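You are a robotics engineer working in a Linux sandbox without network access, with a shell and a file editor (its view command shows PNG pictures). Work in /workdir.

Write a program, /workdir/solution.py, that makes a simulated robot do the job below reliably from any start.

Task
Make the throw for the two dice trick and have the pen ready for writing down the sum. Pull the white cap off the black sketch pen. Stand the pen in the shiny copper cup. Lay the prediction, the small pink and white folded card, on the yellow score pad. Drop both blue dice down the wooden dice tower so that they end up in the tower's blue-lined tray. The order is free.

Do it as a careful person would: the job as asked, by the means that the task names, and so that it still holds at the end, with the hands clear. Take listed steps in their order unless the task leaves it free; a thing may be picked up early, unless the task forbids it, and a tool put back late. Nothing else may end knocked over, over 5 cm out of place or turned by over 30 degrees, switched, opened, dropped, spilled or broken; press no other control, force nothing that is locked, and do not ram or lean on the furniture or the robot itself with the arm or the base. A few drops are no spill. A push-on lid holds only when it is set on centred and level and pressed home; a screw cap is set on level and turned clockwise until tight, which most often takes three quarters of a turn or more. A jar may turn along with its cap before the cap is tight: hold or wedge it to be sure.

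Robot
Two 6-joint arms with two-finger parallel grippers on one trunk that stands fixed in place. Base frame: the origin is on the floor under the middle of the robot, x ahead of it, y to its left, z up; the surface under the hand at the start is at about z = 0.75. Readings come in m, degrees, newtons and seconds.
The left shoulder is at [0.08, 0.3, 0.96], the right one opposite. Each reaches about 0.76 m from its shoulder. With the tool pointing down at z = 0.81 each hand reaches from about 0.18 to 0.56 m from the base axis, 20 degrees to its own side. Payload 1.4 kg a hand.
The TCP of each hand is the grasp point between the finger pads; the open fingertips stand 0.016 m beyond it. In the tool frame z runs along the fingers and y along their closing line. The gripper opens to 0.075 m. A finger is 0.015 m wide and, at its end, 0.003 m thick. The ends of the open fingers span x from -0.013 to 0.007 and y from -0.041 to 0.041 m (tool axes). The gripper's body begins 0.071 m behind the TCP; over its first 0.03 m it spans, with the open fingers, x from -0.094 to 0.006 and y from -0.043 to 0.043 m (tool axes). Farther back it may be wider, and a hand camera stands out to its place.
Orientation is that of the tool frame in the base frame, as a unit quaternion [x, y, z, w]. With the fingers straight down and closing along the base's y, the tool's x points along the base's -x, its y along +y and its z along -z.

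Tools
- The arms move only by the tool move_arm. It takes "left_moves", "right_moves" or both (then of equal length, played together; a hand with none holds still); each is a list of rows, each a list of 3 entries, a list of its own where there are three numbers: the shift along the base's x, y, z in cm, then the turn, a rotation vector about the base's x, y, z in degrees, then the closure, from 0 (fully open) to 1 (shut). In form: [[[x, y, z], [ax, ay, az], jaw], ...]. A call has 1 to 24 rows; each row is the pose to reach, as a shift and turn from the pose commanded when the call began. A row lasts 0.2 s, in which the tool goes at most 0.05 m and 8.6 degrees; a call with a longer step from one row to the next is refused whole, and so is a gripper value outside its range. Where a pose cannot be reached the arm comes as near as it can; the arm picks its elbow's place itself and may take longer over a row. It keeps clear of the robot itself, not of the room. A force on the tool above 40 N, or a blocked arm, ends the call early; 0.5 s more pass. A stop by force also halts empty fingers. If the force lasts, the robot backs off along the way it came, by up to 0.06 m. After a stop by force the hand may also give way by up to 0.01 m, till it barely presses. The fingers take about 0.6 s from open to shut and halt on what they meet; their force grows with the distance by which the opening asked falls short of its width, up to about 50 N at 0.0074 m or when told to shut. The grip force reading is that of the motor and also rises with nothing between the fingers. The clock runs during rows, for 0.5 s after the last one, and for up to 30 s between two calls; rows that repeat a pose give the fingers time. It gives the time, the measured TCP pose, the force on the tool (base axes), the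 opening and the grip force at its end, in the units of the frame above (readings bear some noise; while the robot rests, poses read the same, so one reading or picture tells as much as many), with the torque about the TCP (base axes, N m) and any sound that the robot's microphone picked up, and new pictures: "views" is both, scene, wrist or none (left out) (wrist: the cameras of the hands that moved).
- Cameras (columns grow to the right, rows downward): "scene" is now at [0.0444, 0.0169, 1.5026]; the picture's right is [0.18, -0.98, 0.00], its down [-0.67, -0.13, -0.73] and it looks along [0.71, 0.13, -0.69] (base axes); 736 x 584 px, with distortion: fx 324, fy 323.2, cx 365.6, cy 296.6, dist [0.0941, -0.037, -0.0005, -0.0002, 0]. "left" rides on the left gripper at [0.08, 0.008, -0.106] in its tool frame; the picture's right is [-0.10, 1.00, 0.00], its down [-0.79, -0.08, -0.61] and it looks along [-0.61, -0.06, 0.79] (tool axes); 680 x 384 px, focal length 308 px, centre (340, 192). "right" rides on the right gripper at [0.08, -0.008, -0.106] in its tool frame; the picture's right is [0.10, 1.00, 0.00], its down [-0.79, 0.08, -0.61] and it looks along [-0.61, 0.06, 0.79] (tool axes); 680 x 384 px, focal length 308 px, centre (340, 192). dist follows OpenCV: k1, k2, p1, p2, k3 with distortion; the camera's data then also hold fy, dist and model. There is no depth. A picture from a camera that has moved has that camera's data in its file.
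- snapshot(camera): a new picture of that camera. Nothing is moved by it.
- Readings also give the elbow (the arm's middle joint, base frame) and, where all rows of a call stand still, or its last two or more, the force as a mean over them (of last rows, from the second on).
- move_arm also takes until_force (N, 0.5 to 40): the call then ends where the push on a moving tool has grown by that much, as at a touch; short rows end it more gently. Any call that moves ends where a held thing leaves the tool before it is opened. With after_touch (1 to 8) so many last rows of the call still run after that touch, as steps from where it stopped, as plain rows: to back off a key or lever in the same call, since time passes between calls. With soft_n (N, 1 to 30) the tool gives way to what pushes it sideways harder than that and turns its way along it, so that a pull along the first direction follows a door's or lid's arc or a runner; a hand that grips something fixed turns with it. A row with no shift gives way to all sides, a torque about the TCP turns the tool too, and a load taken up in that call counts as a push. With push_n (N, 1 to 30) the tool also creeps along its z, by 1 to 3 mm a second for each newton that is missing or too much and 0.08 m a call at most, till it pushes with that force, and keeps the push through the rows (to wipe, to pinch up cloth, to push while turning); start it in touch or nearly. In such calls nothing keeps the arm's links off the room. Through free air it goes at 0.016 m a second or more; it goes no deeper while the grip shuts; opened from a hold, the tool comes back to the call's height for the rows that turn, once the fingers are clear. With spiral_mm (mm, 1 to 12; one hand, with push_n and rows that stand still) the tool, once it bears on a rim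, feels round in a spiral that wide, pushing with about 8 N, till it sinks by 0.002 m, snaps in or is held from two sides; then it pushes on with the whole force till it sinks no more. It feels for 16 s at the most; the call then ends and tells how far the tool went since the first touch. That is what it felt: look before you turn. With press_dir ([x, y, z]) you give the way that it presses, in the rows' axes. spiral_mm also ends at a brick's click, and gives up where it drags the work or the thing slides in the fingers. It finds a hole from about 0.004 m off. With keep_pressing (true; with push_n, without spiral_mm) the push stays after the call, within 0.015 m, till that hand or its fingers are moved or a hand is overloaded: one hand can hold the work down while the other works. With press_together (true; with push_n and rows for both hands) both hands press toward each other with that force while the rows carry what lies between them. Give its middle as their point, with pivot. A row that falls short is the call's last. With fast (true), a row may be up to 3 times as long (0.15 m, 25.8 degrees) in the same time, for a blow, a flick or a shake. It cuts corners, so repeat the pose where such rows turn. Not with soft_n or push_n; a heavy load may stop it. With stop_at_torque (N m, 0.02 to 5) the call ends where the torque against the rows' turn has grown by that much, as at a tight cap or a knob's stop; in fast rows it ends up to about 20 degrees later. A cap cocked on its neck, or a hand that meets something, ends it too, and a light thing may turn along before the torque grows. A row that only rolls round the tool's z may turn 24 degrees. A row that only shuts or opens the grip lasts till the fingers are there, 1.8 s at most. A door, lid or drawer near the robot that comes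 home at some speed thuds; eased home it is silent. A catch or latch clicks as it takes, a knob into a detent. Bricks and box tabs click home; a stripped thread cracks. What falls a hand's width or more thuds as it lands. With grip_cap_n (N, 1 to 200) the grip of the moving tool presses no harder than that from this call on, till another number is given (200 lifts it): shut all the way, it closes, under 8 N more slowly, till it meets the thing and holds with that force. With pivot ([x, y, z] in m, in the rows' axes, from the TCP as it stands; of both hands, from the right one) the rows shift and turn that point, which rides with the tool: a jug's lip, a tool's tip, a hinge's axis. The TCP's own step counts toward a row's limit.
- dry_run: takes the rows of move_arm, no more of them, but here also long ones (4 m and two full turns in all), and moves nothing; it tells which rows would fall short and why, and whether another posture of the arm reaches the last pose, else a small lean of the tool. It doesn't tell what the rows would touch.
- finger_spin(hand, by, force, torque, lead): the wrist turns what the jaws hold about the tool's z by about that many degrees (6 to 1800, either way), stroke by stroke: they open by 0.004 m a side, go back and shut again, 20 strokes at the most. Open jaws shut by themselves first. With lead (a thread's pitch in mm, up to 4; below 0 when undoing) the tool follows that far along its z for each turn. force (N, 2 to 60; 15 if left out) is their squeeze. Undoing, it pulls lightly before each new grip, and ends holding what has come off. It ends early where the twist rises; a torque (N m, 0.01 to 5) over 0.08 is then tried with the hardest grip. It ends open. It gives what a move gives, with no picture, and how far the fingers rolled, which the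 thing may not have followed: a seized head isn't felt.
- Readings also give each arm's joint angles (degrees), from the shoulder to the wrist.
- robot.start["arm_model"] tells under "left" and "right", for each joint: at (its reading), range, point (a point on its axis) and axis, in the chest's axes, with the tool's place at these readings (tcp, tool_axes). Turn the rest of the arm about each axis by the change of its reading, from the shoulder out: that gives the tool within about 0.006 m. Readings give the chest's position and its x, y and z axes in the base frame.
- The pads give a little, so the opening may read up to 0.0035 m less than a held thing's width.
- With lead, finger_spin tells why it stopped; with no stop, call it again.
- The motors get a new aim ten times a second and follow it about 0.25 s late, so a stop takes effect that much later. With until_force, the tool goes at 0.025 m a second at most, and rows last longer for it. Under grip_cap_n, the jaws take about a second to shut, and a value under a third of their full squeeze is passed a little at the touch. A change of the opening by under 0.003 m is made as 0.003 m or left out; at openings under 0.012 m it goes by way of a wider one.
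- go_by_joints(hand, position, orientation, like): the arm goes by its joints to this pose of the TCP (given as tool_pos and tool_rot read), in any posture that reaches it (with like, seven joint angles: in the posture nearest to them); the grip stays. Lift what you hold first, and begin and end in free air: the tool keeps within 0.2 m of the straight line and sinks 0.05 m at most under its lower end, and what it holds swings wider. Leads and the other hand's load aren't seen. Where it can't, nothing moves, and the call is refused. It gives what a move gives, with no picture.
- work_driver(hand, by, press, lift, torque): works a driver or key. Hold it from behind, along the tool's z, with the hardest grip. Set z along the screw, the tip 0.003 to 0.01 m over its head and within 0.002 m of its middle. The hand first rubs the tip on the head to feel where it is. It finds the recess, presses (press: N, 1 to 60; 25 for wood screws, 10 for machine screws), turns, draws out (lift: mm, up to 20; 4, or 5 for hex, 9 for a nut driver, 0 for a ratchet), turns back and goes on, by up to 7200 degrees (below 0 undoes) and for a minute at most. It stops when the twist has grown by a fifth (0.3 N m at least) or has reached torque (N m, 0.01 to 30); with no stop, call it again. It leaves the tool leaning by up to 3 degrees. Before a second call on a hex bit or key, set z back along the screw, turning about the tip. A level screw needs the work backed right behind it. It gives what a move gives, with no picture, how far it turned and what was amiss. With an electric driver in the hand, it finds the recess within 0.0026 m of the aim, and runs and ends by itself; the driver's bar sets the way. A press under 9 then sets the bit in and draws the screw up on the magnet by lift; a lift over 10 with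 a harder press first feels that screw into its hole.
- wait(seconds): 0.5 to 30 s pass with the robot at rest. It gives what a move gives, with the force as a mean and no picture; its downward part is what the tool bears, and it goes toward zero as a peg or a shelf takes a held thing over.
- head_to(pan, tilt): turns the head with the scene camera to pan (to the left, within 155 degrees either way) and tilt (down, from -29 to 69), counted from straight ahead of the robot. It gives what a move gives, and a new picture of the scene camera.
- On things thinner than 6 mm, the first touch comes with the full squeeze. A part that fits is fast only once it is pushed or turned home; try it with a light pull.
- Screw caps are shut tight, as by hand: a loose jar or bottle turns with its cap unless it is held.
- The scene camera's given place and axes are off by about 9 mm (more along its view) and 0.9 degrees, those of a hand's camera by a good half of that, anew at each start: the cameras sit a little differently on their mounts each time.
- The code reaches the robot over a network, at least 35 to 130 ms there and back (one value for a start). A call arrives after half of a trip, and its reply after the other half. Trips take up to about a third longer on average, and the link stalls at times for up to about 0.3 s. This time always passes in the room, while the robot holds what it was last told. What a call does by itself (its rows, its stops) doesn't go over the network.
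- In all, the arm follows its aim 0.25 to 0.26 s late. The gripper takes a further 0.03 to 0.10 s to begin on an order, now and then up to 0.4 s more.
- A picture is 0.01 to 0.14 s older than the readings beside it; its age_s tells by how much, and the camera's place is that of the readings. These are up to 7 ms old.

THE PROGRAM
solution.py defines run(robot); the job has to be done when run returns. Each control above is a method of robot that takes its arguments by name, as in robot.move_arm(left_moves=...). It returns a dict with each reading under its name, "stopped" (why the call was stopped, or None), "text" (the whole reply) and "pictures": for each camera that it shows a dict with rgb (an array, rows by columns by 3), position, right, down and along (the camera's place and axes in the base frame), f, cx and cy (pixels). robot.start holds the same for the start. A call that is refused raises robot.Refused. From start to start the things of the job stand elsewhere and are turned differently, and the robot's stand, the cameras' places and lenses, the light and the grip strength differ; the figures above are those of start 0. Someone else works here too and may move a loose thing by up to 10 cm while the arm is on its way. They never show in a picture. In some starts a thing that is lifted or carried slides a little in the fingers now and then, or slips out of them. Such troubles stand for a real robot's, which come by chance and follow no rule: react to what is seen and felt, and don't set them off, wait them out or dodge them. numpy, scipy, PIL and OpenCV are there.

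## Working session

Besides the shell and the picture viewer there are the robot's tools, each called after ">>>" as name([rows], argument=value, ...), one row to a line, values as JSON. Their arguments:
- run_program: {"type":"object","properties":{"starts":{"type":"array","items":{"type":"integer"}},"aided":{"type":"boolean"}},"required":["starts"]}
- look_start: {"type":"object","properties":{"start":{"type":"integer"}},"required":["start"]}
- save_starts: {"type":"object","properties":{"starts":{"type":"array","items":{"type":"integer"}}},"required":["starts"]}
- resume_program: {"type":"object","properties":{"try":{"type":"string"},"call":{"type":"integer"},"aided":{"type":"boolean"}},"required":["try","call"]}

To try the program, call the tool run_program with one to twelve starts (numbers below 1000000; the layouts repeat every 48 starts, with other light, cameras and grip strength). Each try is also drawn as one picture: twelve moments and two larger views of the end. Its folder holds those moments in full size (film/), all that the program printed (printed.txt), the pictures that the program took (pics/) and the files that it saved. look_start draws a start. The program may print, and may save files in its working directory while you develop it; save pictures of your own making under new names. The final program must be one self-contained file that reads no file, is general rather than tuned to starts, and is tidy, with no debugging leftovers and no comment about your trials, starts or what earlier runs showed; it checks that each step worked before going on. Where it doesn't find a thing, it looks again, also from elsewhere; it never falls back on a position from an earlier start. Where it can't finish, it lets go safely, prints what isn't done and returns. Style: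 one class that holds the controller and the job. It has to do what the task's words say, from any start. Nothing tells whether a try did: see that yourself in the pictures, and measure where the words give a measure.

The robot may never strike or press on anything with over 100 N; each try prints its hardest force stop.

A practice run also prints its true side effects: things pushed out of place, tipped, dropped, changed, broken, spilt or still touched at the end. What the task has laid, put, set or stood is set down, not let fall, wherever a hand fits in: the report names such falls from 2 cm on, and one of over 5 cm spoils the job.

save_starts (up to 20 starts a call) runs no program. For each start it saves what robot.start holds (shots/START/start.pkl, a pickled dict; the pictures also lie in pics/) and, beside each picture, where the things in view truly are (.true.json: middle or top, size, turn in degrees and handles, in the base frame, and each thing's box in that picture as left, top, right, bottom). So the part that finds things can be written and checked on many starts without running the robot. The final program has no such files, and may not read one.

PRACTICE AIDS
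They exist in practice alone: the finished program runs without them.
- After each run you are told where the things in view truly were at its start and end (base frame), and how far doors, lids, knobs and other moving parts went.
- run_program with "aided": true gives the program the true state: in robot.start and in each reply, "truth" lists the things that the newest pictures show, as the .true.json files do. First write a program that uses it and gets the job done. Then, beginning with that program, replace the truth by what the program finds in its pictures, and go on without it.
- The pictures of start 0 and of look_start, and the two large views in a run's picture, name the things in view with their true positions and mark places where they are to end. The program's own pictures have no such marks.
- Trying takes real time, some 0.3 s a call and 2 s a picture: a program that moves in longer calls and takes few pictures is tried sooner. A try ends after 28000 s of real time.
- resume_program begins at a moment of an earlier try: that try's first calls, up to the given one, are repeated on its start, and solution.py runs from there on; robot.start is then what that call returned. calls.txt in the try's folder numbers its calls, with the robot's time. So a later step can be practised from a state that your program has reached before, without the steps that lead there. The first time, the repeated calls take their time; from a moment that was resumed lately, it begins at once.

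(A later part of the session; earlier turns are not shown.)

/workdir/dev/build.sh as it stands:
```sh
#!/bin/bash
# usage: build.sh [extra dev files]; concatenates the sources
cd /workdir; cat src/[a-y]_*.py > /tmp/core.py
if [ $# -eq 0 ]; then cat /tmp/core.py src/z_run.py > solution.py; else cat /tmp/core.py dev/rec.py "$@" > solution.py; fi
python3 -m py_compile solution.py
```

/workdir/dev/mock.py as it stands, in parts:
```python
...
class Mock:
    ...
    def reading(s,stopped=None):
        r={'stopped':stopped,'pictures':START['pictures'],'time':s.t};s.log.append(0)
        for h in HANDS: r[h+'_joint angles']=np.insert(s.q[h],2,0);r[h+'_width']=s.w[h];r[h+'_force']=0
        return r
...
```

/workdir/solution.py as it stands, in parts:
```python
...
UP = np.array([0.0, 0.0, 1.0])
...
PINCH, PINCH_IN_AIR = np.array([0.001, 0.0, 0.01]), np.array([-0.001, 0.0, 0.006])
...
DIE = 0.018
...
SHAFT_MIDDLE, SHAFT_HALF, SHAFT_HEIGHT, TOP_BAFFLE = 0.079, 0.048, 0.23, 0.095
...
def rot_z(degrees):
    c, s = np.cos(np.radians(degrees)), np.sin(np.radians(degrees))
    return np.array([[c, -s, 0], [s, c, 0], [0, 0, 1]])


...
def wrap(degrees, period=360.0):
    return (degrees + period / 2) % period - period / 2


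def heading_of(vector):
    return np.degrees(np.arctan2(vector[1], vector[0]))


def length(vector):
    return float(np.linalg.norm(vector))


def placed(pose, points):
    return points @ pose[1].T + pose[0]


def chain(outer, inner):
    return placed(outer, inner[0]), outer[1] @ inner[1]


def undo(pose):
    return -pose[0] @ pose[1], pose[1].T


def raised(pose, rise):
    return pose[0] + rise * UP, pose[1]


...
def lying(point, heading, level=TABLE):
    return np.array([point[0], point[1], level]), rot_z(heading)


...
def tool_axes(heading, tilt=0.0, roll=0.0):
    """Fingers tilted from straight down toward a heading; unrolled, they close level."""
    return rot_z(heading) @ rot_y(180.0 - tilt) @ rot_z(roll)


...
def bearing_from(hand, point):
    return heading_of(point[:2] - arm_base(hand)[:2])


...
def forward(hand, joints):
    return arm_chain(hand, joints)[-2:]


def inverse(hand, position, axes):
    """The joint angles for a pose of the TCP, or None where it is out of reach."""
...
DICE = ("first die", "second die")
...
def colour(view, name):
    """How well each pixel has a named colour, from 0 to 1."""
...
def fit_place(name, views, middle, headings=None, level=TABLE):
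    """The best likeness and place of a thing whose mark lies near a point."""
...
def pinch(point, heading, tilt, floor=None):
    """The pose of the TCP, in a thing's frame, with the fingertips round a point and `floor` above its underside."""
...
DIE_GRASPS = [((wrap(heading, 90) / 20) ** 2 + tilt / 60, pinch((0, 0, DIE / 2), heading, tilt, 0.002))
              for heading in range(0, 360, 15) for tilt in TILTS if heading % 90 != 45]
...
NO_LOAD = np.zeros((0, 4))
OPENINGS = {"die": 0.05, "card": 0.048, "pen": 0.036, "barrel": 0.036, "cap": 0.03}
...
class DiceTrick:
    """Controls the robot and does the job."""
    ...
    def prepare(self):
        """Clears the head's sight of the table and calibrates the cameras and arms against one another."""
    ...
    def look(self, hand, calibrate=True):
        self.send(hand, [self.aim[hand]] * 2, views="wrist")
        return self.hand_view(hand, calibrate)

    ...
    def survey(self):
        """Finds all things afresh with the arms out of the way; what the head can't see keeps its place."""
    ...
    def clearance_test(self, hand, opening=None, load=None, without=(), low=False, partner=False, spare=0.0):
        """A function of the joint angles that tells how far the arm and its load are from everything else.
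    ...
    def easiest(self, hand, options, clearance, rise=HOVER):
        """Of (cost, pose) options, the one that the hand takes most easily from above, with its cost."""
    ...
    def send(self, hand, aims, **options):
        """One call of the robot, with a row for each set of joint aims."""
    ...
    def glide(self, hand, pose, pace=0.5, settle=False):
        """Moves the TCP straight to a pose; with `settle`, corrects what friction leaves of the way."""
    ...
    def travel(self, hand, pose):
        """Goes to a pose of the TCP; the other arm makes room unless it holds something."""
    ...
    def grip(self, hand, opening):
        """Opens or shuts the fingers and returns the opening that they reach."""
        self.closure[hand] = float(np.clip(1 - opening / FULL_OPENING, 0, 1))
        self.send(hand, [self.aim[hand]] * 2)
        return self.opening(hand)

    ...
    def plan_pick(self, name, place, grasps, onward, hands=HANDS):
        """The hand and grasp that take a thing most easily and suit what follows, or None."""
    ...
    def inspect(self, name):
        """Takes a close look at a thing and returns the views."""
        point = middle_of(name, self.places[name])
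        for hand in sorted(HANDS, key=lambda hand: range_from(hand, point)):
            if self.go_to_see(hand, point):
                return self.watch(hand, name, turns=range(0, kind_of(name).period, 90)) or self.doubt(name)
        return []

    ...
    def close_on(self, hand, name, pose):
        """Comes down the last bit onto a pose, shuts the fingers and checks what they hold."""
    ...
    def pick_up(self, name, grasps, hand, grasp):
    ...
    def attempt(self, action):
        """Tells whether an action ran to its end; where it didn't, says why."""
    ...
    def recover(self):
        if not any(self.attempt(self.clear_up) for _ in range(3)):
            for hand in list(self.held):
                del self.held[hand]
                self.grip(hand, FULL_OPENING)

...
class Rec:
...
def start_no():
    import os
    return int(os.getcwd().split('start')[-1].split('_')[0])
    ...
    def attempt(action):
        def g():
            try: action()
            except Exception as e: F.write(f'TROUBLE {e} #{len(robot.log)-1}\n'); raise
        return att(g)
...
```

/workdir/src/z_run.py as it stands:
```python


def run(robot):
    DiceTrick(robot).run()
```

```bash
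cd /workdir; cat > dev/exp10.py <<'EOF'
_bounds = bounds
def bounds(name, place):
    if name != 'tower': return _bounds(name, place)
    B = lambda c, h: (placed(place, np.array(c)), place[1], np.array(h), 0.0)
    M = SHAFT_MIDDLE
    if TRAY_MODE: return [B((0, M, .115), (.044, .044, .113)), B((.056, 0, .012), (.0, .135, .013)), B((-.056, 0, .012), (.0, .135, .013)), B((0, -.135, .012), (.056, .0, .013))]
    return [B((0, M, .09), (.046, .046, .09)), _bounds(name, place)[1]] + [B((s*.044, M, .114), (.002, .046, .114)) for s in (1, -1)] + [B((0, M+s*.044, .114), (.046, .002, .114)) for s in (1, -1)]
TRAY_MODE = False
GR = [((wrap(h, 90) / 25) ** 2 + t / 60, pinch((0, 0, DIE / 2), h, t, 0.005)) for h in range(0, 360, 15) for t in (0, 15, 30, 42, 52, 62) if h % 90 != 45]
def run(robot):
    global TRAY_MODE
    raw = robot; d = DiceTrick(robot); F = open('drops.txt', 'w'); rng = np.random.default_rng(start_no() + SEED)
    T = [t for t in robot.start['truth'] if 'tower' in t['name']][0]; TP = undo(lying(T['centre'], T['yaw']))
    dice = lambda r: [(placed(TP, np.array(t['centre'])), t['yaw']) for t in r.get('truth', []) if 'blue die' in t['name']]
    state = dict(n=0, last=None)
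    def drop(h):
        for _ in range(8):
            x, y, z = CONDS[rng.integers(len(CONDS))]
            mouth = placed(d.places['tower'], np.array([x, y, z]) / 1e3)
            opts = [(abs(sw)/40 + abs(t-45)/40, (mouth - ax @ PINCH, ax)) for sw, t in product((0, -20, 20, -40, 40), range(20, 91, 10)) for ax in [tool_axes(bearing_from(h, mouth) + sw, t)]]
            pose = d.easiest(h, opts, d.clearance_test(h, .028, NO_LOAD, spare=-.003), .06 if z < 240 else .02)[1]
            if pose is not None: break
        else: raise StopIteration
        up = .27 - z/1e3
        d.travel(h, raised(pose, up)); d.look(h); d.glide(h, raised(pose, .012), settle=True); d.glide(h, pose, .25)
        at = max(dice(d.reading), key=lambda p: p[0][2])[0]; old = [p for p, _ in dice(d.reading) if p[2] < .15]
        del d.held[h]; d.closure[h] = .62
        p, a = forward(h, d.aim[h]); d.send(h, [inverse(h, p + .002*UP, a)]); r = d.reading; tr = []; snd = 0
        for i in range(26):
            new = [q for q in dice(r) if all(length(q[0]-o) > .012 for o in old)] or dice(r)[:1]
            if new: tr.append([r.get('time'), *(new[0][0]*1e3).round().astype(int).tolist()])
            snd += r.get('text', '').count('thud')
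            r = raw.dry_run(**{h + '_moves': [[[0, 0, 0], [0, 0, 0], .62]]})
        d.glide(h, raised(pose, up)); snd += d.reading['text'].count('thud')
        end = max(dice(d.reading), key=lambda q: min([length(q[0]-o) for o in old] + [9]))
        F.write(json.dumps(dict(cond=(x, y, z), at=(at*1e3).round().tolist(), tr=tr, end=(end[0]*1e3).round().tolist(), thud=snd)) + '\n'); F.flush()
        state['n'] += 1; state['last'] = end
    def from_tray(q):
        global TRAY_MODE
        loc = (np.r_[q[0][:2], .006], rot_z(q[1]) @ TP[1])
        if abs(loc[0][0]) > .06 or abs(loc[0][1]) > .14: return False
        TRAY_MODE = True; OPENINGS['die'] = 0.032
        try:
            plan = d.plan_pick('first die', chain(d.places['tower'], loc), GR, lambda h, _: (0, 0), ['right'])
            if plan is None: return False
            h, g = plan; d.grip(h, .032); pose = chain(chain(d.places['tower'], loc), g)
            TRAY_MODE = False; d.travel(h, raised(pose, .06)); v = d.look(h)
            p = chain(d.places['tower'], loc); fit = fit_place('die', [{**v, 'colours': {'blue': colour(v, 'spotted')}}], p[0], [heading_of(p[1][:, 0])], p[0][2])
            pose = chain(p, g)
            d.glide(h, raised(pose, .03), settle=True); d.close_on(h, 'first die', pose)
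            d.held[h] = 'first die', g; d.glide(h, raised(pose, .06))
        finally: TRAY_MODE = False; OPENINGS['die'] = 0.05
        drop(h); return True
    def go():
        last, state['last'] = state['last'], None
        if last is not None and from_tray(last): return
        d.survey(); r = raw.snapshot(camera='scene')
        if any(from_tray(q) for q in sorted(dice(r), key=lambda q: rng.random())): return
        for name in DICE:
            if name in d.places and (plan := d.plan_pick(name, d.places[name], DIE_GRASPS, lambda h, _: (0, 0), ['right'])):
                d.inspect(name); d.pick_up(name, DIE_GRASPS, *plan); drop(plan[0]); return
        raise StopIteration
    try:
        d.prepare(); d.survey()
        for step in range(NMAX):
            with contextlib.redirect_stdout(F):
                if not d.attempt(go): d.recover()
            if d.setbacks > 6: break
            F.flush()
    except StopIteration: pass
    except Exception: print(traceback.format_exc()[-600:])
    print(state['n'], 'drops'); raw.head_to(pan=150, tilt=-25)
import contextlib
CONDS = [(0, y, z) for y in (55, 79, 103) for z in (250, 218)]; SEED = 0; NMAX = 5
EOF
dev/build.sh dev/exp10.py; grep -n "def start_no" solution.py
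```

```text
1590:def start_no():
```

>>> run_program(starts=[105,53], aided=true)

```text
start 105: the program ran to its end; ended at 252 s after 244 calls; force stops 0; side effects: none; picture: runs/022_start105/film.png
truly, at the start (base frame, m): black sketch pen middle [0.345, 0.144, 0.755], turned -85.0 degrees; copper cup top [0.301, 0.359, 0.754], turned 77.0 degrees; folded card middle [0.457, 0.293, 0.75], turned -50.0 degrees; score pad middle [0.654, 0.107, 0.754], turned 137.0 degrees; blue die middle [0.459, 0.159, 0.759], turned 101.0 degrees; dice tower middle [0.503, -0.29, 0.865], turned -136.0 degrees; blue die middle [0.502, 0.05, 0.759], turned -105.0 degrees; folded card leaf middle [0.452, 0.289, 0.764], turned to 0.3 degrees (shut -50.0, open 120.0); conjuring cup middle [0.301, 0.359, 0.79], turned 77.0 degrees; pen cap middle [0.34, 0.201, 0.755], turned -85.0 degrees; paper drawer middle [0.429, -0.5, 0.643], slid to 0.0 (shut 0.0, open 0.3)
truly, at the end (base frame, m): score pad middle [0.654, 0.107, 0.754], turned 137.0 degrees; blue die middle [0.508, -0.251, 0.765], turned 137.0 degrees; dice tower middle [0.501, -0.291, 0.865], turned -136.0 degrees; blue die middle [0.436, -0.239, 0.765], turned 153.0 degrees; card box tongue middle [0.794, -0.186, 0.769], turned to -7.0 degrees (shut 0.0, open 95.0); card box flap middle [0.793, -0.185, 0.758], turned to 37.0 degrees (shut 0.0, open 90.0); card box middle [0.824, -0.227, 0.76], turned -144.0 degrees; dice cage middle [0.81, -0.694, 0.901], turned to 0.0 degrees (shut 0.0, open 180.0); red die middle [0.798, -0.668, 0.809], turned -78.0 degrees
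truly, parts that move: folded card leaf turns from -50 (shut) to 120 (open) degrees: 0.3 at the start, 0.3 to 0.3 on the way, 0.3 at the end; paper drawer slides from 0 (shut) to 300 (open) mm: 0 at the start, 0 to 0 on the way, 0 at the end; dice drawer slides from 0 (shut) to 300 (open) mm: 0 at the start, 0 to 0 on the way, 0 at the end; card box tongue turns from 0 (shut) to 95 (open) degrees: -7 at the start, -7 to -7 on the way, -7 at the end; card box right tab turns from 90 (shut) to 95 (open) degrees: 80 at the start, 80 to 80 on the way, 80 at the end; card box flap turns from 0 (shut) to 90 (open) degrees: 37 at the start, 37 to 37 on the way, 37 at the end; dice cage turns from 0 (shut) to 180 (open) degrees: 0 at the start, 0 to 0 on the way, 0 at the end
5 drops

start 53: the program ran to its end; ended at 215 s after 178 calls; force stops 0; side effects: none; picture: runs/022_start53/film.png
truly, at the start (base frame, m): black sketch pen middle [0.395, 0.044, 0.755], turned -85.0 degrees; folded card middle [0.49, 0.09, 0.75], turned -155.0 degrees; score pad middle [0.635, 0.203, 0.754], turned 90.0 degrees; blue die middle [0.458, -0.056, 0.759], turned 126.0 degrees; dice tower middle [0.601, -0.247, 0.865], turned -107.0 degrees; blue die middle [0.653, -0.044, 0.759], turned -161.0 degrees; conjuring cup middle [0.389, 0.186, 0.79], turned 121.0 degrees; pen cap middle [0.39, 0.101, 0.755], turned -85.0 degrees; folded card leaf middle [0.487, 0.096, 0.764], turned to 0.3 degrees (shut -50.0, open 120.0); dice drawer middle [0.479, 0.5, 0.643], slid to 0.0 (shut 0.0, open 0.3); white die middle [0.585, 0.595, 0.758], turned -40.0 degrees; paper drawer middle [0.479, -0.6, 0.643], slid to 0.0 (shut 0.0, open 0.3); dice tray middle [0.395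, 0.685, 0.769], turned -88.0 degrees; white die middle [0.615, 0.65, 0.758], turned -110.0 degrees
truly, at the end (base frame, m): score pad middle [0.635, 0.203, 0.754], turned 90.0 degrees; blue die middle [0.576, -0.276, 0.765], turned 159.0 degrees; dice tower middle [0.601, -0.247, 0.865], turned -107.0 degrees; blue die middle [0.605, -0.242, 0.765], turned 29.0 degrees; playing card middle [0.857, -0.034, 0.771], turned -83.0 degrees
truly, parts that move: folded card leaf turns from -50 (shut) to 120 (open) degrees: 0.3 at the start, 0.3 to 0.3 on the way, 0.3 at the end; dice drawer slides from 0 (shut) to 300 (open) mm: 0 at the start, 0 to 0 on the way, 0 at the end; paper drawer slides from 0 (shut) to 300 (open) mm: 0 at the start, 0 to 0 on the way, 0 at the end; card box tongue turns from 0 (shut) to 95 (open) degrees: -7 at the start, -7 to -7 on the way, -7 at the end; card box flap turns from 0 (shut) to 90 (open) degrees: 37 at the start, 37 to 37 on the way, 37 at the end
3 drops
```

```bash
cd /workdir; cat runs/022*/drops.txt | sed 's/, /,/g' | cut -c1-520
```

```text
{"cond": [0,103,250],"at": [4.0,102.0,247.0],"tr": [[103.8,-10,31,18],[null,-13,27,19],[null,-14,20,17],[null,-12,15,17],[null,-9,13,17],[null,-9,13,16],[null,-11,13,15],[null,-11,13,15],[null,-11,13,15],[null,-11,13,15],[null,-11,13,15],[null,-11,13,15],[null,-11,13,15],[null,-11,13,15],[null,-11,13,15],[null,-11,13,15],[null,-11,13,15],[null,-11,13,15],[null,-11,13,15],[null,-11,13,15],[null,-11,13,15],[null,-11,13,15],[null,-11,13,15],[null,-11,13,15],[null,-11,13,15],[null,-11,13,15]],"end": [-11.0,13.0,15.0],"
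{"cond": [0,55,250],"at": [1.0,52.0,249.0],"tr": [[155.2,0,-103,22],[null,-5,-100,23],[null,-4,-84,21],[null,-2,-75,24],[null,1,-66,18],[null,-3,-55,16],[null,-5,-50,20],[null,-8,-43,18],[null,-10,-39,18],[null,-13,-33,17],[null,-15,-30,16],[null,-19,-29,16],[null,-20,-28,16],[null,-20,-28,15],[null,-20,-28,15],[null,-20,-28,15],[null,-20,-28,15],[null,-20,-28,15],[null,-20,-28,15],[null,-20,-28,15],[null,-20,-28,15],[null,-20,-28,15],[null,-20,-28,15],[null,-20,-28,15],[null,-20,-28,15],[null,-20,-28,15]],"end": [
{"cond": [0,55,218],"at": [0.0,58.0,220.0],"tr": [[185.2,-31,-21,15],[null,-31,-21,15],[null,-31,-21,15],[null,-31,-21,15],[null,-31,-21,15],[null,-31,-21,15],[null,-31,-21,15],[null,-31,-21,15],[null,-31,-21,15],[null,-31,-21,15],[null,-31,-21,15],[null,-31,-21,15],[null,-31,-21,15],[null,-31,-21,15],[null,-31,-21,15],[null,-31,-21,15],[null,-31,-21,15],[null,-31,-21,15],[null,-31,-21,15],[null,-31,-21,15],[null,-31,-21,15],[null,-31,-21,15],[null,-31,-21,15],[null,-31,-21,15],[null,-31,-21,15],[null,-31,-21,15]],
{"cond": [0,55,218],"at": [1.0,47.0,210.0],"tr": [[216.8,-2,-40,15],[null,-2,-40,15],[null,-2,-40,15],[null,-2,-40,15],[null,-2,-40,15],[null,-2,-40,15],[null,-2,-40,15],[null,-2,-40,15],[null,-2,-40,15],[null,-2,-40,15],[null,-2,-40,15],[null,-2,-40,15],[null,-2,-40,15],[null,-2,-40,15],[null,-2,-40,15],[null,-2,-40,15],[null,-2,-40,15],[null,-2,-40,15],[null,-2,-40,15],[null,-2,-40,15],[null,-2,-40,15],[null,-2,-40,15],[null,-2,-40,15],[null,-2,-40,15],[null,-2,-40,15],[null,-2,-40,15]],"end": [-2.0,-40.0,15.0],"
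{"cond": [0,103,250],"at": [5.0,96.0,247.0],"tr": [[246.2,32,-64,33],[null,31,-86,27],[null,34,-108,22],[null,35,-103,20],[null,26,-93,19],[null,17,-87,18],[null,14,-85,16],[null,13,-83,16],[null,13,-83,15],[null,13,-83,15],[null,13,-83,15],[null,13,-83,15],[null,13,-83,15],[null,13,-83,15],[null,13,-83,15],[null,13,-83,15],[null,13,-83,15],[null,13,-83,15],[null,13,-83,15],[null,13,-83,15],[null,13,-83,15],[null,13,-83,15],[null,13,-83,15],[null,13,-83,15],[null,13,-83,15],[null,13,-83,15]],"end": [13.0,-83.0,15.0
{"cond": [0,103,250],"at": [1.0,97.0,255.0],"tr": [[87.2,25,-78,16],[null,16,-77,18],[null,12,-75,18],[null,7,-74,16],[null,5,-74,16],[null,5,-73,16],[null,5,-73,16],[null,5,-73,15],[null,5,-73,15],[null,5,-73,15],[null,5,-73,15],[null,5,-73,15],[null,5,-73,15],[null,5,-73,15],[null,5,-73,15],[null,5,-73,15],[null,5,-73,15],[null,5,-73,15],[null,5,-73,15],[null,5,-73,15],[null,5,-73,15],[null,5,-73,15],[null,5,-73,15],[null,5,-73,15],[null,5,-73,15],[null,5,-73,15]],"end": [5.0,-73.0,15.0],"thud": 0}
{"cond": [0,79,218],"at": [0.0,77.0,222.0],"tr": [[119.4,35,-16,16],[null,35,-15,15],[null,35,-15,15],[null,35,-15,15],[null,35,-15,15],[null,35,-15,15],[null,35,-15,15],[null,35,-15,15],[null,35,-15,15],[null,35,-15,15],[null,35,-15,15],[null,35,-15,15],[null,35,-15,15],[null,35,-15,15],[null,35,-15,15],[null,35,-15,15],[null,35,-15,15],[null,35,-15,15],[null,35,-15,15],[null,35,-15,15],[null,35,-15,15],[null,35,-15,15],[null,35,-15,15],[null,35,-15,15],[null,35,-15,15],[null,35,-15,15]],"end": [35.0,-15.0,15.0],"
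Setback: the right arm can't reach
Setback: the first die has been moved
{"cond": [0,103,218],"at": [-3.0,101.0,221.0],"tr": [[208.9,-6,2,15],[null,-6,2,15],[null,-6,2,15],[null,-6,2,15],[null,-6,2,15],[null,-6,2,15],[null,-6,2,15],[null,-6,2,15],[null,-6,2,15],[null,-6,2,15],[null,-6,2,15],[null,-6,2,15],[null,-6,2,15],[null,-6,2,15],[null,-6,2,15],[null,-6,2,15],[null,-6,2,15],[null,-6,2,15],[null,-6,2,15],[null,-6,2,15],[null,-6,2,15],[null,-6,2,15],[null,-6,2,15],[null,-6,2,15],[null,-6,2,15],[null,-6,2,15]],"end": [-6.0,2.0,15.0],"thud": 1}
```

```bash
cd /workdir; wc -l src/*; cat src/a_head.py src/b_geom.py
```

```text
   62 src/a_head.py
  210 src/b_geom.py
  192 src/c_vision.py
  245 src/d_things.py
  282 src/e_core.py
  158 src/f_motion.py
  422 src/g_skills.py
    4 src/z_run.py
 1575 total
"""Two dice trick: dice down the tower, card on the pad, pen uncapped and stood in the cup.

The arms and cameras are only roughly calibrated, so every hand picture is matched against the
head camera's picture of the mottled table top. That refines a model of the joint and mount errors,
and all things and poses are then handled in one true frame (metres, degrees).
"""
from collections import Counter, namedtuple
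from contextlib import suppress
from itertools import product

import cv2
import numpy as np
from scipy.optimize import least_squares
from scipy.sparse.csgraph import dijkstra
from scipy.spatial.distance import cdist
from scipy.spatial.transform import Rotation

HANDS = ("left", "right")
SIDE = {"left": 1, "right": -1}
TABLE = 0.75
MOST_STEPS, MOST_SETBACKS = 30, 8
UP = np.array([0.0, 0.0, 1.0])

# The arm: six joints, from the shoulder to the wrist.
UPPER_ARM, FOREARM, WRIST, ELBOW_BEND = 0.264, 0.2522, 0.074, 13.76
WRIST_TO_TCP = np.array([0.044, 0.0, 0.1663])
JOINT_LOW = np.array([-140.0, -84.0, 31.0, -85.0, 6.0, -114.0])
JOINT_HIGH = np.array([140.0, 114.0, 168.0, 85.0, 174.0, 114.0])
JOINT_FRICTION = np.array([0.15, 0.6, 0.4, 0.25, 0.28, 0.28])
JOINT_PLAY = np.array([0.15, 0.12, 0.15, 0.25, 0.25, 0.3])
JOINT_SWEEP = np.radians([0.55, 0.55, 0.45, 0.25, 0.18, 0.11])
PARKED = np.array([-70.0, 4.0, 104.0, 66.0, 90.0, 0.0])
FULL_OPENING = 0.075
FINGERTIP = np.array([(0.006, 0.0, 0.0155), (-0.005, 0.0, 0.015)])
PINCH, PINCH_IN_AIR = np.array([0.001, 0.0, 0.01]), np.array([-0.001, 0.0, 0.006])
SIGHT = np.array([-0.42, 0.0, 0.91])
HOVER = 0.05
MARGIN = 0.004
TRUNK = [(np.array([0.0, 0.0, 0.8]), np.eye(3), np.array([0.155, 0.44, 0.065]), 0.0),
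         (np.array([0.0, 0.0, 1.2]), np.eye(3), 0.4 * UP, 0.08)]

# Expected size of the calibration errors. Head: turn and shift of its camera. Each arm: joint
# zeros, sag under torque, play under gravity, turn and shift of its camera.
HEAD_ERROR = [0.6, 0.6, 0.6, 0.005, 0.005, 0.012]
ARM_ERROR = [0.8, 0.8, 0.8, 2.0, 2.0, 3.5, 0.05, 0.08, 0.3, 0.3, 0.15, 0.15,
             0.35, 0.35, 0.35, 0.0035, 0.0035, 0.007]
ERROR_SIZE = np.array(HEAD_ERROR + ARM_ERROR + ARM_ERROR)
ERROR_PART = {"scene": slice(0, 6), "left": slice(6, 24), "right": slice(24, 42)}

# The map of the table top.
MAP_CORNER, MAP_CELL, MAP_SHAPE = np.array([0.16, -0.72]), 0.002, (420, 720)
CLUTTER_HEIGHT = 0.03

# The things. Like a pose of the TCP, a place is a point and axes; its point is level with the underside.
DIE = 0.018
CUP_RIM, CUP_FOOT, CUP_HEIGHT, CUP_FLOOR = 0.039, 0.022, 0.081, 0.004
PAD_HALF, PAD_BINDING, PAD_HEIGHT = (0.0525, 0.065), 0.018, 0.008
CARD_HALF, LEAF_LENGTH, LEAF_SLOPE = (0.022, 0.0145), 0.029, 60.0
PEN_LENGTH, PEN_RADIUS, BARREL_END = 0.128, 0.004, 0.104
CAP_LENGTH, CAP_RADIUS = 0.034, 0.005
TRAY_HALF, TRAY_HEIGHT, TRAY_FLOOR, TRAY_WALL = (0.056, 0.135), 0.03, 0.008, 0.008
SHAFT_MIDDLE, SHAFT_HALF, SHAFT_HEIGHT, TOP_BAFFLE = 0.079, 0.048, 0.23, 0.095


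# ---------------------------------------------------------------------------- geometry

def rot_x(degrees):
    c, s = np.cos(np.radians(degrees)), np.sin(np.radians(degrees))
    return np.array([[1, 0, 0], [0, c, -s], [0, s, c]])


def rot_y(degrees):
    c, s = np.cos(np.radians(degrees)), np.sin(np.radians(degrees))
    return np.array([[c, 0, s], [0, 1, 0], [-s, 0, c]])


def rot_z(degrees):
    c, s = np.cos(np.radians(degrees)), np.sin(np.radians(degrees))
    return np.array([[c, -s, 0], [s, c, 0], [0, 0, 1]])


def rot_vector(vector):
    return cv2.Rodrigues(np.radians(vector))[0]


def turn_between(before, after):
    """Rotation vector, in degrees about the base's axes, from one orientation to another."""
    return Rotation.from_matrix(after @ before.T).as_rotvec(degrees=True)


def wrap(degrees, period=360.0):
    return (degrees + period / 2) % period - period / 2


def heading_of(vector):
    return np.degrees(np.arctan2(vector[1], vector[0]))


def length(vector):
    return float(np.linalg.norm(vector))


def placed(pose, points):
    return points @ pose[1].T + pose[0]


def chain(outer, inner):
    return placed(outer, inner[0]), outer[1] @ inner[1]


def undo(pose):
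    return -pose[0] @ pose[1], pose[1].T


def raised(pose, rise):
    return pose[0] + rise * UP, pose[1]


def drawn_back(pose, stroke):
    """A pose of the TCP shifted level, against the way that the fingers point."""
    return pose[0] - stroke * rot_z(heading_of(pose[1][:, 2]))[:, 0], pose[1]


def lying(point, heading, level=TABLE):
    return np.array([point[0], point[1], level]), rot_z(heading)


def first(option):
    return option[0]


def tool_axes(heading, tilt=0.0, roll=0.0):
    """Fingers tilted from straight down toward a heading; unrolled, they close level."""
    return rot_z(heading) @ rot_y(180.0 - tilt) @ rot_z(roll)


def arm_base(hand):
    return np.array([0.06, 0.3 * SIDE[hand], 0.96])


def range_from(hand, point):
    return length((point[:2] - arm_base(hand)[:2]))


def nearer_hand(point):
    return min(HANDS, key=lambda hand: range_from(hand, point))


def bearing_from(hand, point):
    return heading_of(point[:2] - arm_base(hand)[:2])


def arm_chain(hand, joints):
    """Shoulder, elbow, the two wrist joints, the axis of the second, the TCP and the tool's axes."""
    side = SIDE[hand]
    swing = rot_z(-side * joints[0])
    shoulder = arm_base(hand) + 0.02 * swing[:, 0]
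    elbow = shoulder + UPPER_ARM * swing @ rot_y(joints[1])[:, 2]
    pitch_joint = elbow + FOREARM * swing @ rot_y(joints[1] + joints[2] - ELBOW_BEND)[:, 2]
    pitched = swing @ rot_y(joints[1] + joints[2] + joints[3])
    yaw_joint = pitch_joint + WRIST * pitched[:, 2]
    axes = pitched @ rot_x(-side * (joints[4] - 90.0)) @ rot_z(-side * joints[5])
    return shoulder, elbow, pitch_joint, yaw_joint, -pitched[:, 0], yaw_joint + axes @ WRIST_TO_TCP, axes


def forward(hand, joints):
    return arm_chain(hand, joints)[-2:]


def inverse(hand, position, axes):
    """The joint angles for a pose of the TCP, or None where it is out of reach."""
    side = SIDE[hand]
    wrist = position - axes @ WRIST_TO_TCP - arm_base(hand)
    swing = heading_of(wrist)
    local = rot_z(-swing) @ axes
    pitch = np.degrees(np.arctan2(local[0, 2], local[2, 2])) % 360
    yaw = -np.degrees(np.arcsin(np.clip(local[1, 2], -1, 1)))
    roll = heading_of((rot_y(pitch) @ rot_x(yaw)).T @ local[:, 0])
    out = np.hypot(wrist[0], wrist[1]) - 0.02 - WRIST * np.sin(np.radians(pitch))
    up = wrist[2] - WRIST * np.cos(np.radians(pitch))
    cosine = (out ** 2 + up ** 2 - UPPER_ARM ** 2 - FOREARM ** 2) / (2 * UPPER_ARM * FOREARM)
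    if abs(cosine) > 1:
        return None
    bend = np.arccos(cosine)
    lift = np.degrees(np.arctan2(out, up) - np.arctan2(FOREARM * np.sin(bend), UPPER_ARM + FOREARM * cosine))
    elbow = np.degrees(bend) + ELBOW_BEND
    return np.array([-side * swing, lift, elbow, pitch - lift - elbow, 90.0 - side * yaw, -side * roll])


def solve(hand, position, axes):
    """The joint angles for a pose of the TCP, or None where they would leave their ranges."""
    joints = inverse(hand, position, axes)
    return joints if joints is not None and (JOINT_LOW < joints).all() and (joints < JOINT_HIGH).all() else None


def gravity_torques(hand, joints):
    """Rough torque of the arm's weight on the shoulder, the elbow and the first two wrist joints."""
    shoulder, elbow, pitch_joint, yaw_joint, yaw_axis, _, axes = arm_chain(hand, joints)
    centres = np.array([(shoulder + elbow) / 2, (elbow + pitch_joint) / 2, (pitch_joint + yaw_joint) / 2,
                        yaw_joint, yaw_joint + 0.06 * axes[:, 2]])
    weights = np.array([14.0, 10.0, 4.5, 4.0, 6.0])
    pitch_axis = rot_z(-SIDE[hand] * joints[0])[:, 1]
    hinges = ((shoulder, pitch_axis, 0), (elbow, pitch_axis, 1), (pitch_joint, pitch_axis, 2),
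              (yaw_joint, SIDE[hand] * yaw_axis, 4))
    levers = [(weights[link:] @ (centres[link:] - point), axis) for point, axis, link in hinges]
    return np.array([lever[0] * axis[1] - lever[1] * axis[0] for lever, axis in levers])


def joint_errors(errors, torques):
    """How far the joints truly stand from their readings."""
    offsets = errors[:6].copy()
    offsets[1:5] += (errors[6:10] + [0.04, 0.06, 0.15, 0.15]) * torques
    offsets[3:5] += (errors[10:12] + 0.1) * np.tanh(torques[2:] / 0.05)
    return offsets


def box(low, high):
    return np.array(list(product(*zip(low, high))), float)


def ring(radius, height, count=20):
    angles = np.linspace(0, 2 * np.pi, count, endpoint=False)
    return np.stack([radius * np.cos(angles), radius * np.sin(angles), np.full(count, height)], axis=1)


def finger_solids(opening):
    """Convex pieces of the fingers and the gripper's body, in the tool frame."""
    tip = [(6, 0, 15.5), (6, 3, 15.5), (-4, 0, 15), (-4, 3, 15)]
    waist = [(6, 0, -10), (6, 7.3, -10), (-29.5, 0, -10)]
    root = [(6, 23.5, -50), (6, 25, -70), (6, 0, -70), (-70, 0, -50), (-94, 0, -60), (-94, 25, -60)]
    solids = [(np.array(piece) / 1000 + [0, opening / 2, 0]) * [1, side, 1]
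              for side in (1, -1) for piece in (tip + waist, waist + root)]
    return solids + [box((-0.094, -0.05, -0.09), (0.006, 0.05, -0.064))]


def hand_spheres(opening, mount):
    """Spheres (x, y, z, radius) that cover the hand and its camera, in the tool frame."""
    finger = np.array([(5, 1.5, 14, 2), (-7, 1.5, 13, 3), (2, 3, 0, 4), (0, 5, -15, 6), (-2, 9, -32, 9),
                       (-5, 13, -55, 12), (-17, 3, 0, 4), (-28, 4, -15, 6), (-42, 7, -34, 9),
                       (-62, 10, -52, 11), (-84, 13, -65, 12), (-35, 13, -58, 13)]) / 1000
    finger = finger + [0, opening / 2, 0, 0]
    rail = [(x, y, -0.078, 0.016) for x in (-0.008, -0.044, -0.08) for y in (-0.03, 0.0, 0.03)]
    motors = [(-0.044, 0, -0.11, 0.032), (-0.044, 0, -0.165, 0.034), (-0.08, 0, -0.10, 0.018)]
    stalk = [(x, 0, -0.116, 0.008) for x in (0.0, 0.025, 0.05, 0.07)]
    camera = mount[0] + box((-0.011, -0.011, -0.023), (0.011, 0.011, -0.001)) @ mount[1]
    return np.vstack([finger, finger * [1, -1, 1, 1], rail, motors, stalk, np.c_[camera, np.full(8, 0.002)]])


def arm_spheres(hand, joints, on_hand):
    """Spheres that cover the arm from the elbow on, in the base frame; those on the hand come first."""
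    _, elbow, pitch_joint, yaw_joint, yaw_axis, position, axes = arm_chain(hand, joints)
    links = [(*(yaw_joint + 0.055 * yaw_axis), 0.04), (*pitch_joint, 0.045), (*elbow, 0.055)]
    links += [(*(elbow + share * (pitch_joint - elbow)), 0.042) for share in (0.25, 0.5, 0.75)]
    return np.vstack([np.c_[on_hand[:, :3] @ axes.T + position, on_hand[:, 3]], links])


def arm_solids(hand, joints):
    """Convex solids that cover the arm up to the gripper's body, in the base frame."""
    shoulder, elbow, pitch_joint, yaw_joint, yaw_axis, *pose = arm_chain(hand, joints)
    ball = np.vstack([ring(0.7, -0.7, 8), ring(1, 0, 12), ring(0.7, 0.7, 8), UP, -UP])
    links = ((shoulder, elbow, 0.07), (elbow, pitch_joint, 0.06), (pitch_joint, yaw_joint + 0.055 * yaw_axis, 0.052))
    on_hand = (box((-0.1, -0.045, -0.21), (0.0, 0.045, -0.08)), box((0.0, -0.025, -0.14), (0.105, 0.025, -0.095)))
    return ([np.vstack([start + radius * ball, end + radius * ball]) for start, end, radius in links] +
            [placed(pose, solid) for solid in on_hand])


def solid_distance(solid, points):
    """Distance of points from a block: centre, axes, half sizes and the radius round its z axis."""
    centre, axes, half, radius = solid
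    beyond = np.abs((points - centre) @ axes) - half
    flat = np.linalg.norm(np.maximum(beyond[:, :2], 0), axis=1) + np.minimum(beyond[:, :2].max(axis=1), 0) - radius
    return np.hypot(np.maximum(flat, 0), np.maximum(beyond[:, 2], 0)) + np.minimum(np.maximum(flat, beyond[:, 2]), 0)
```

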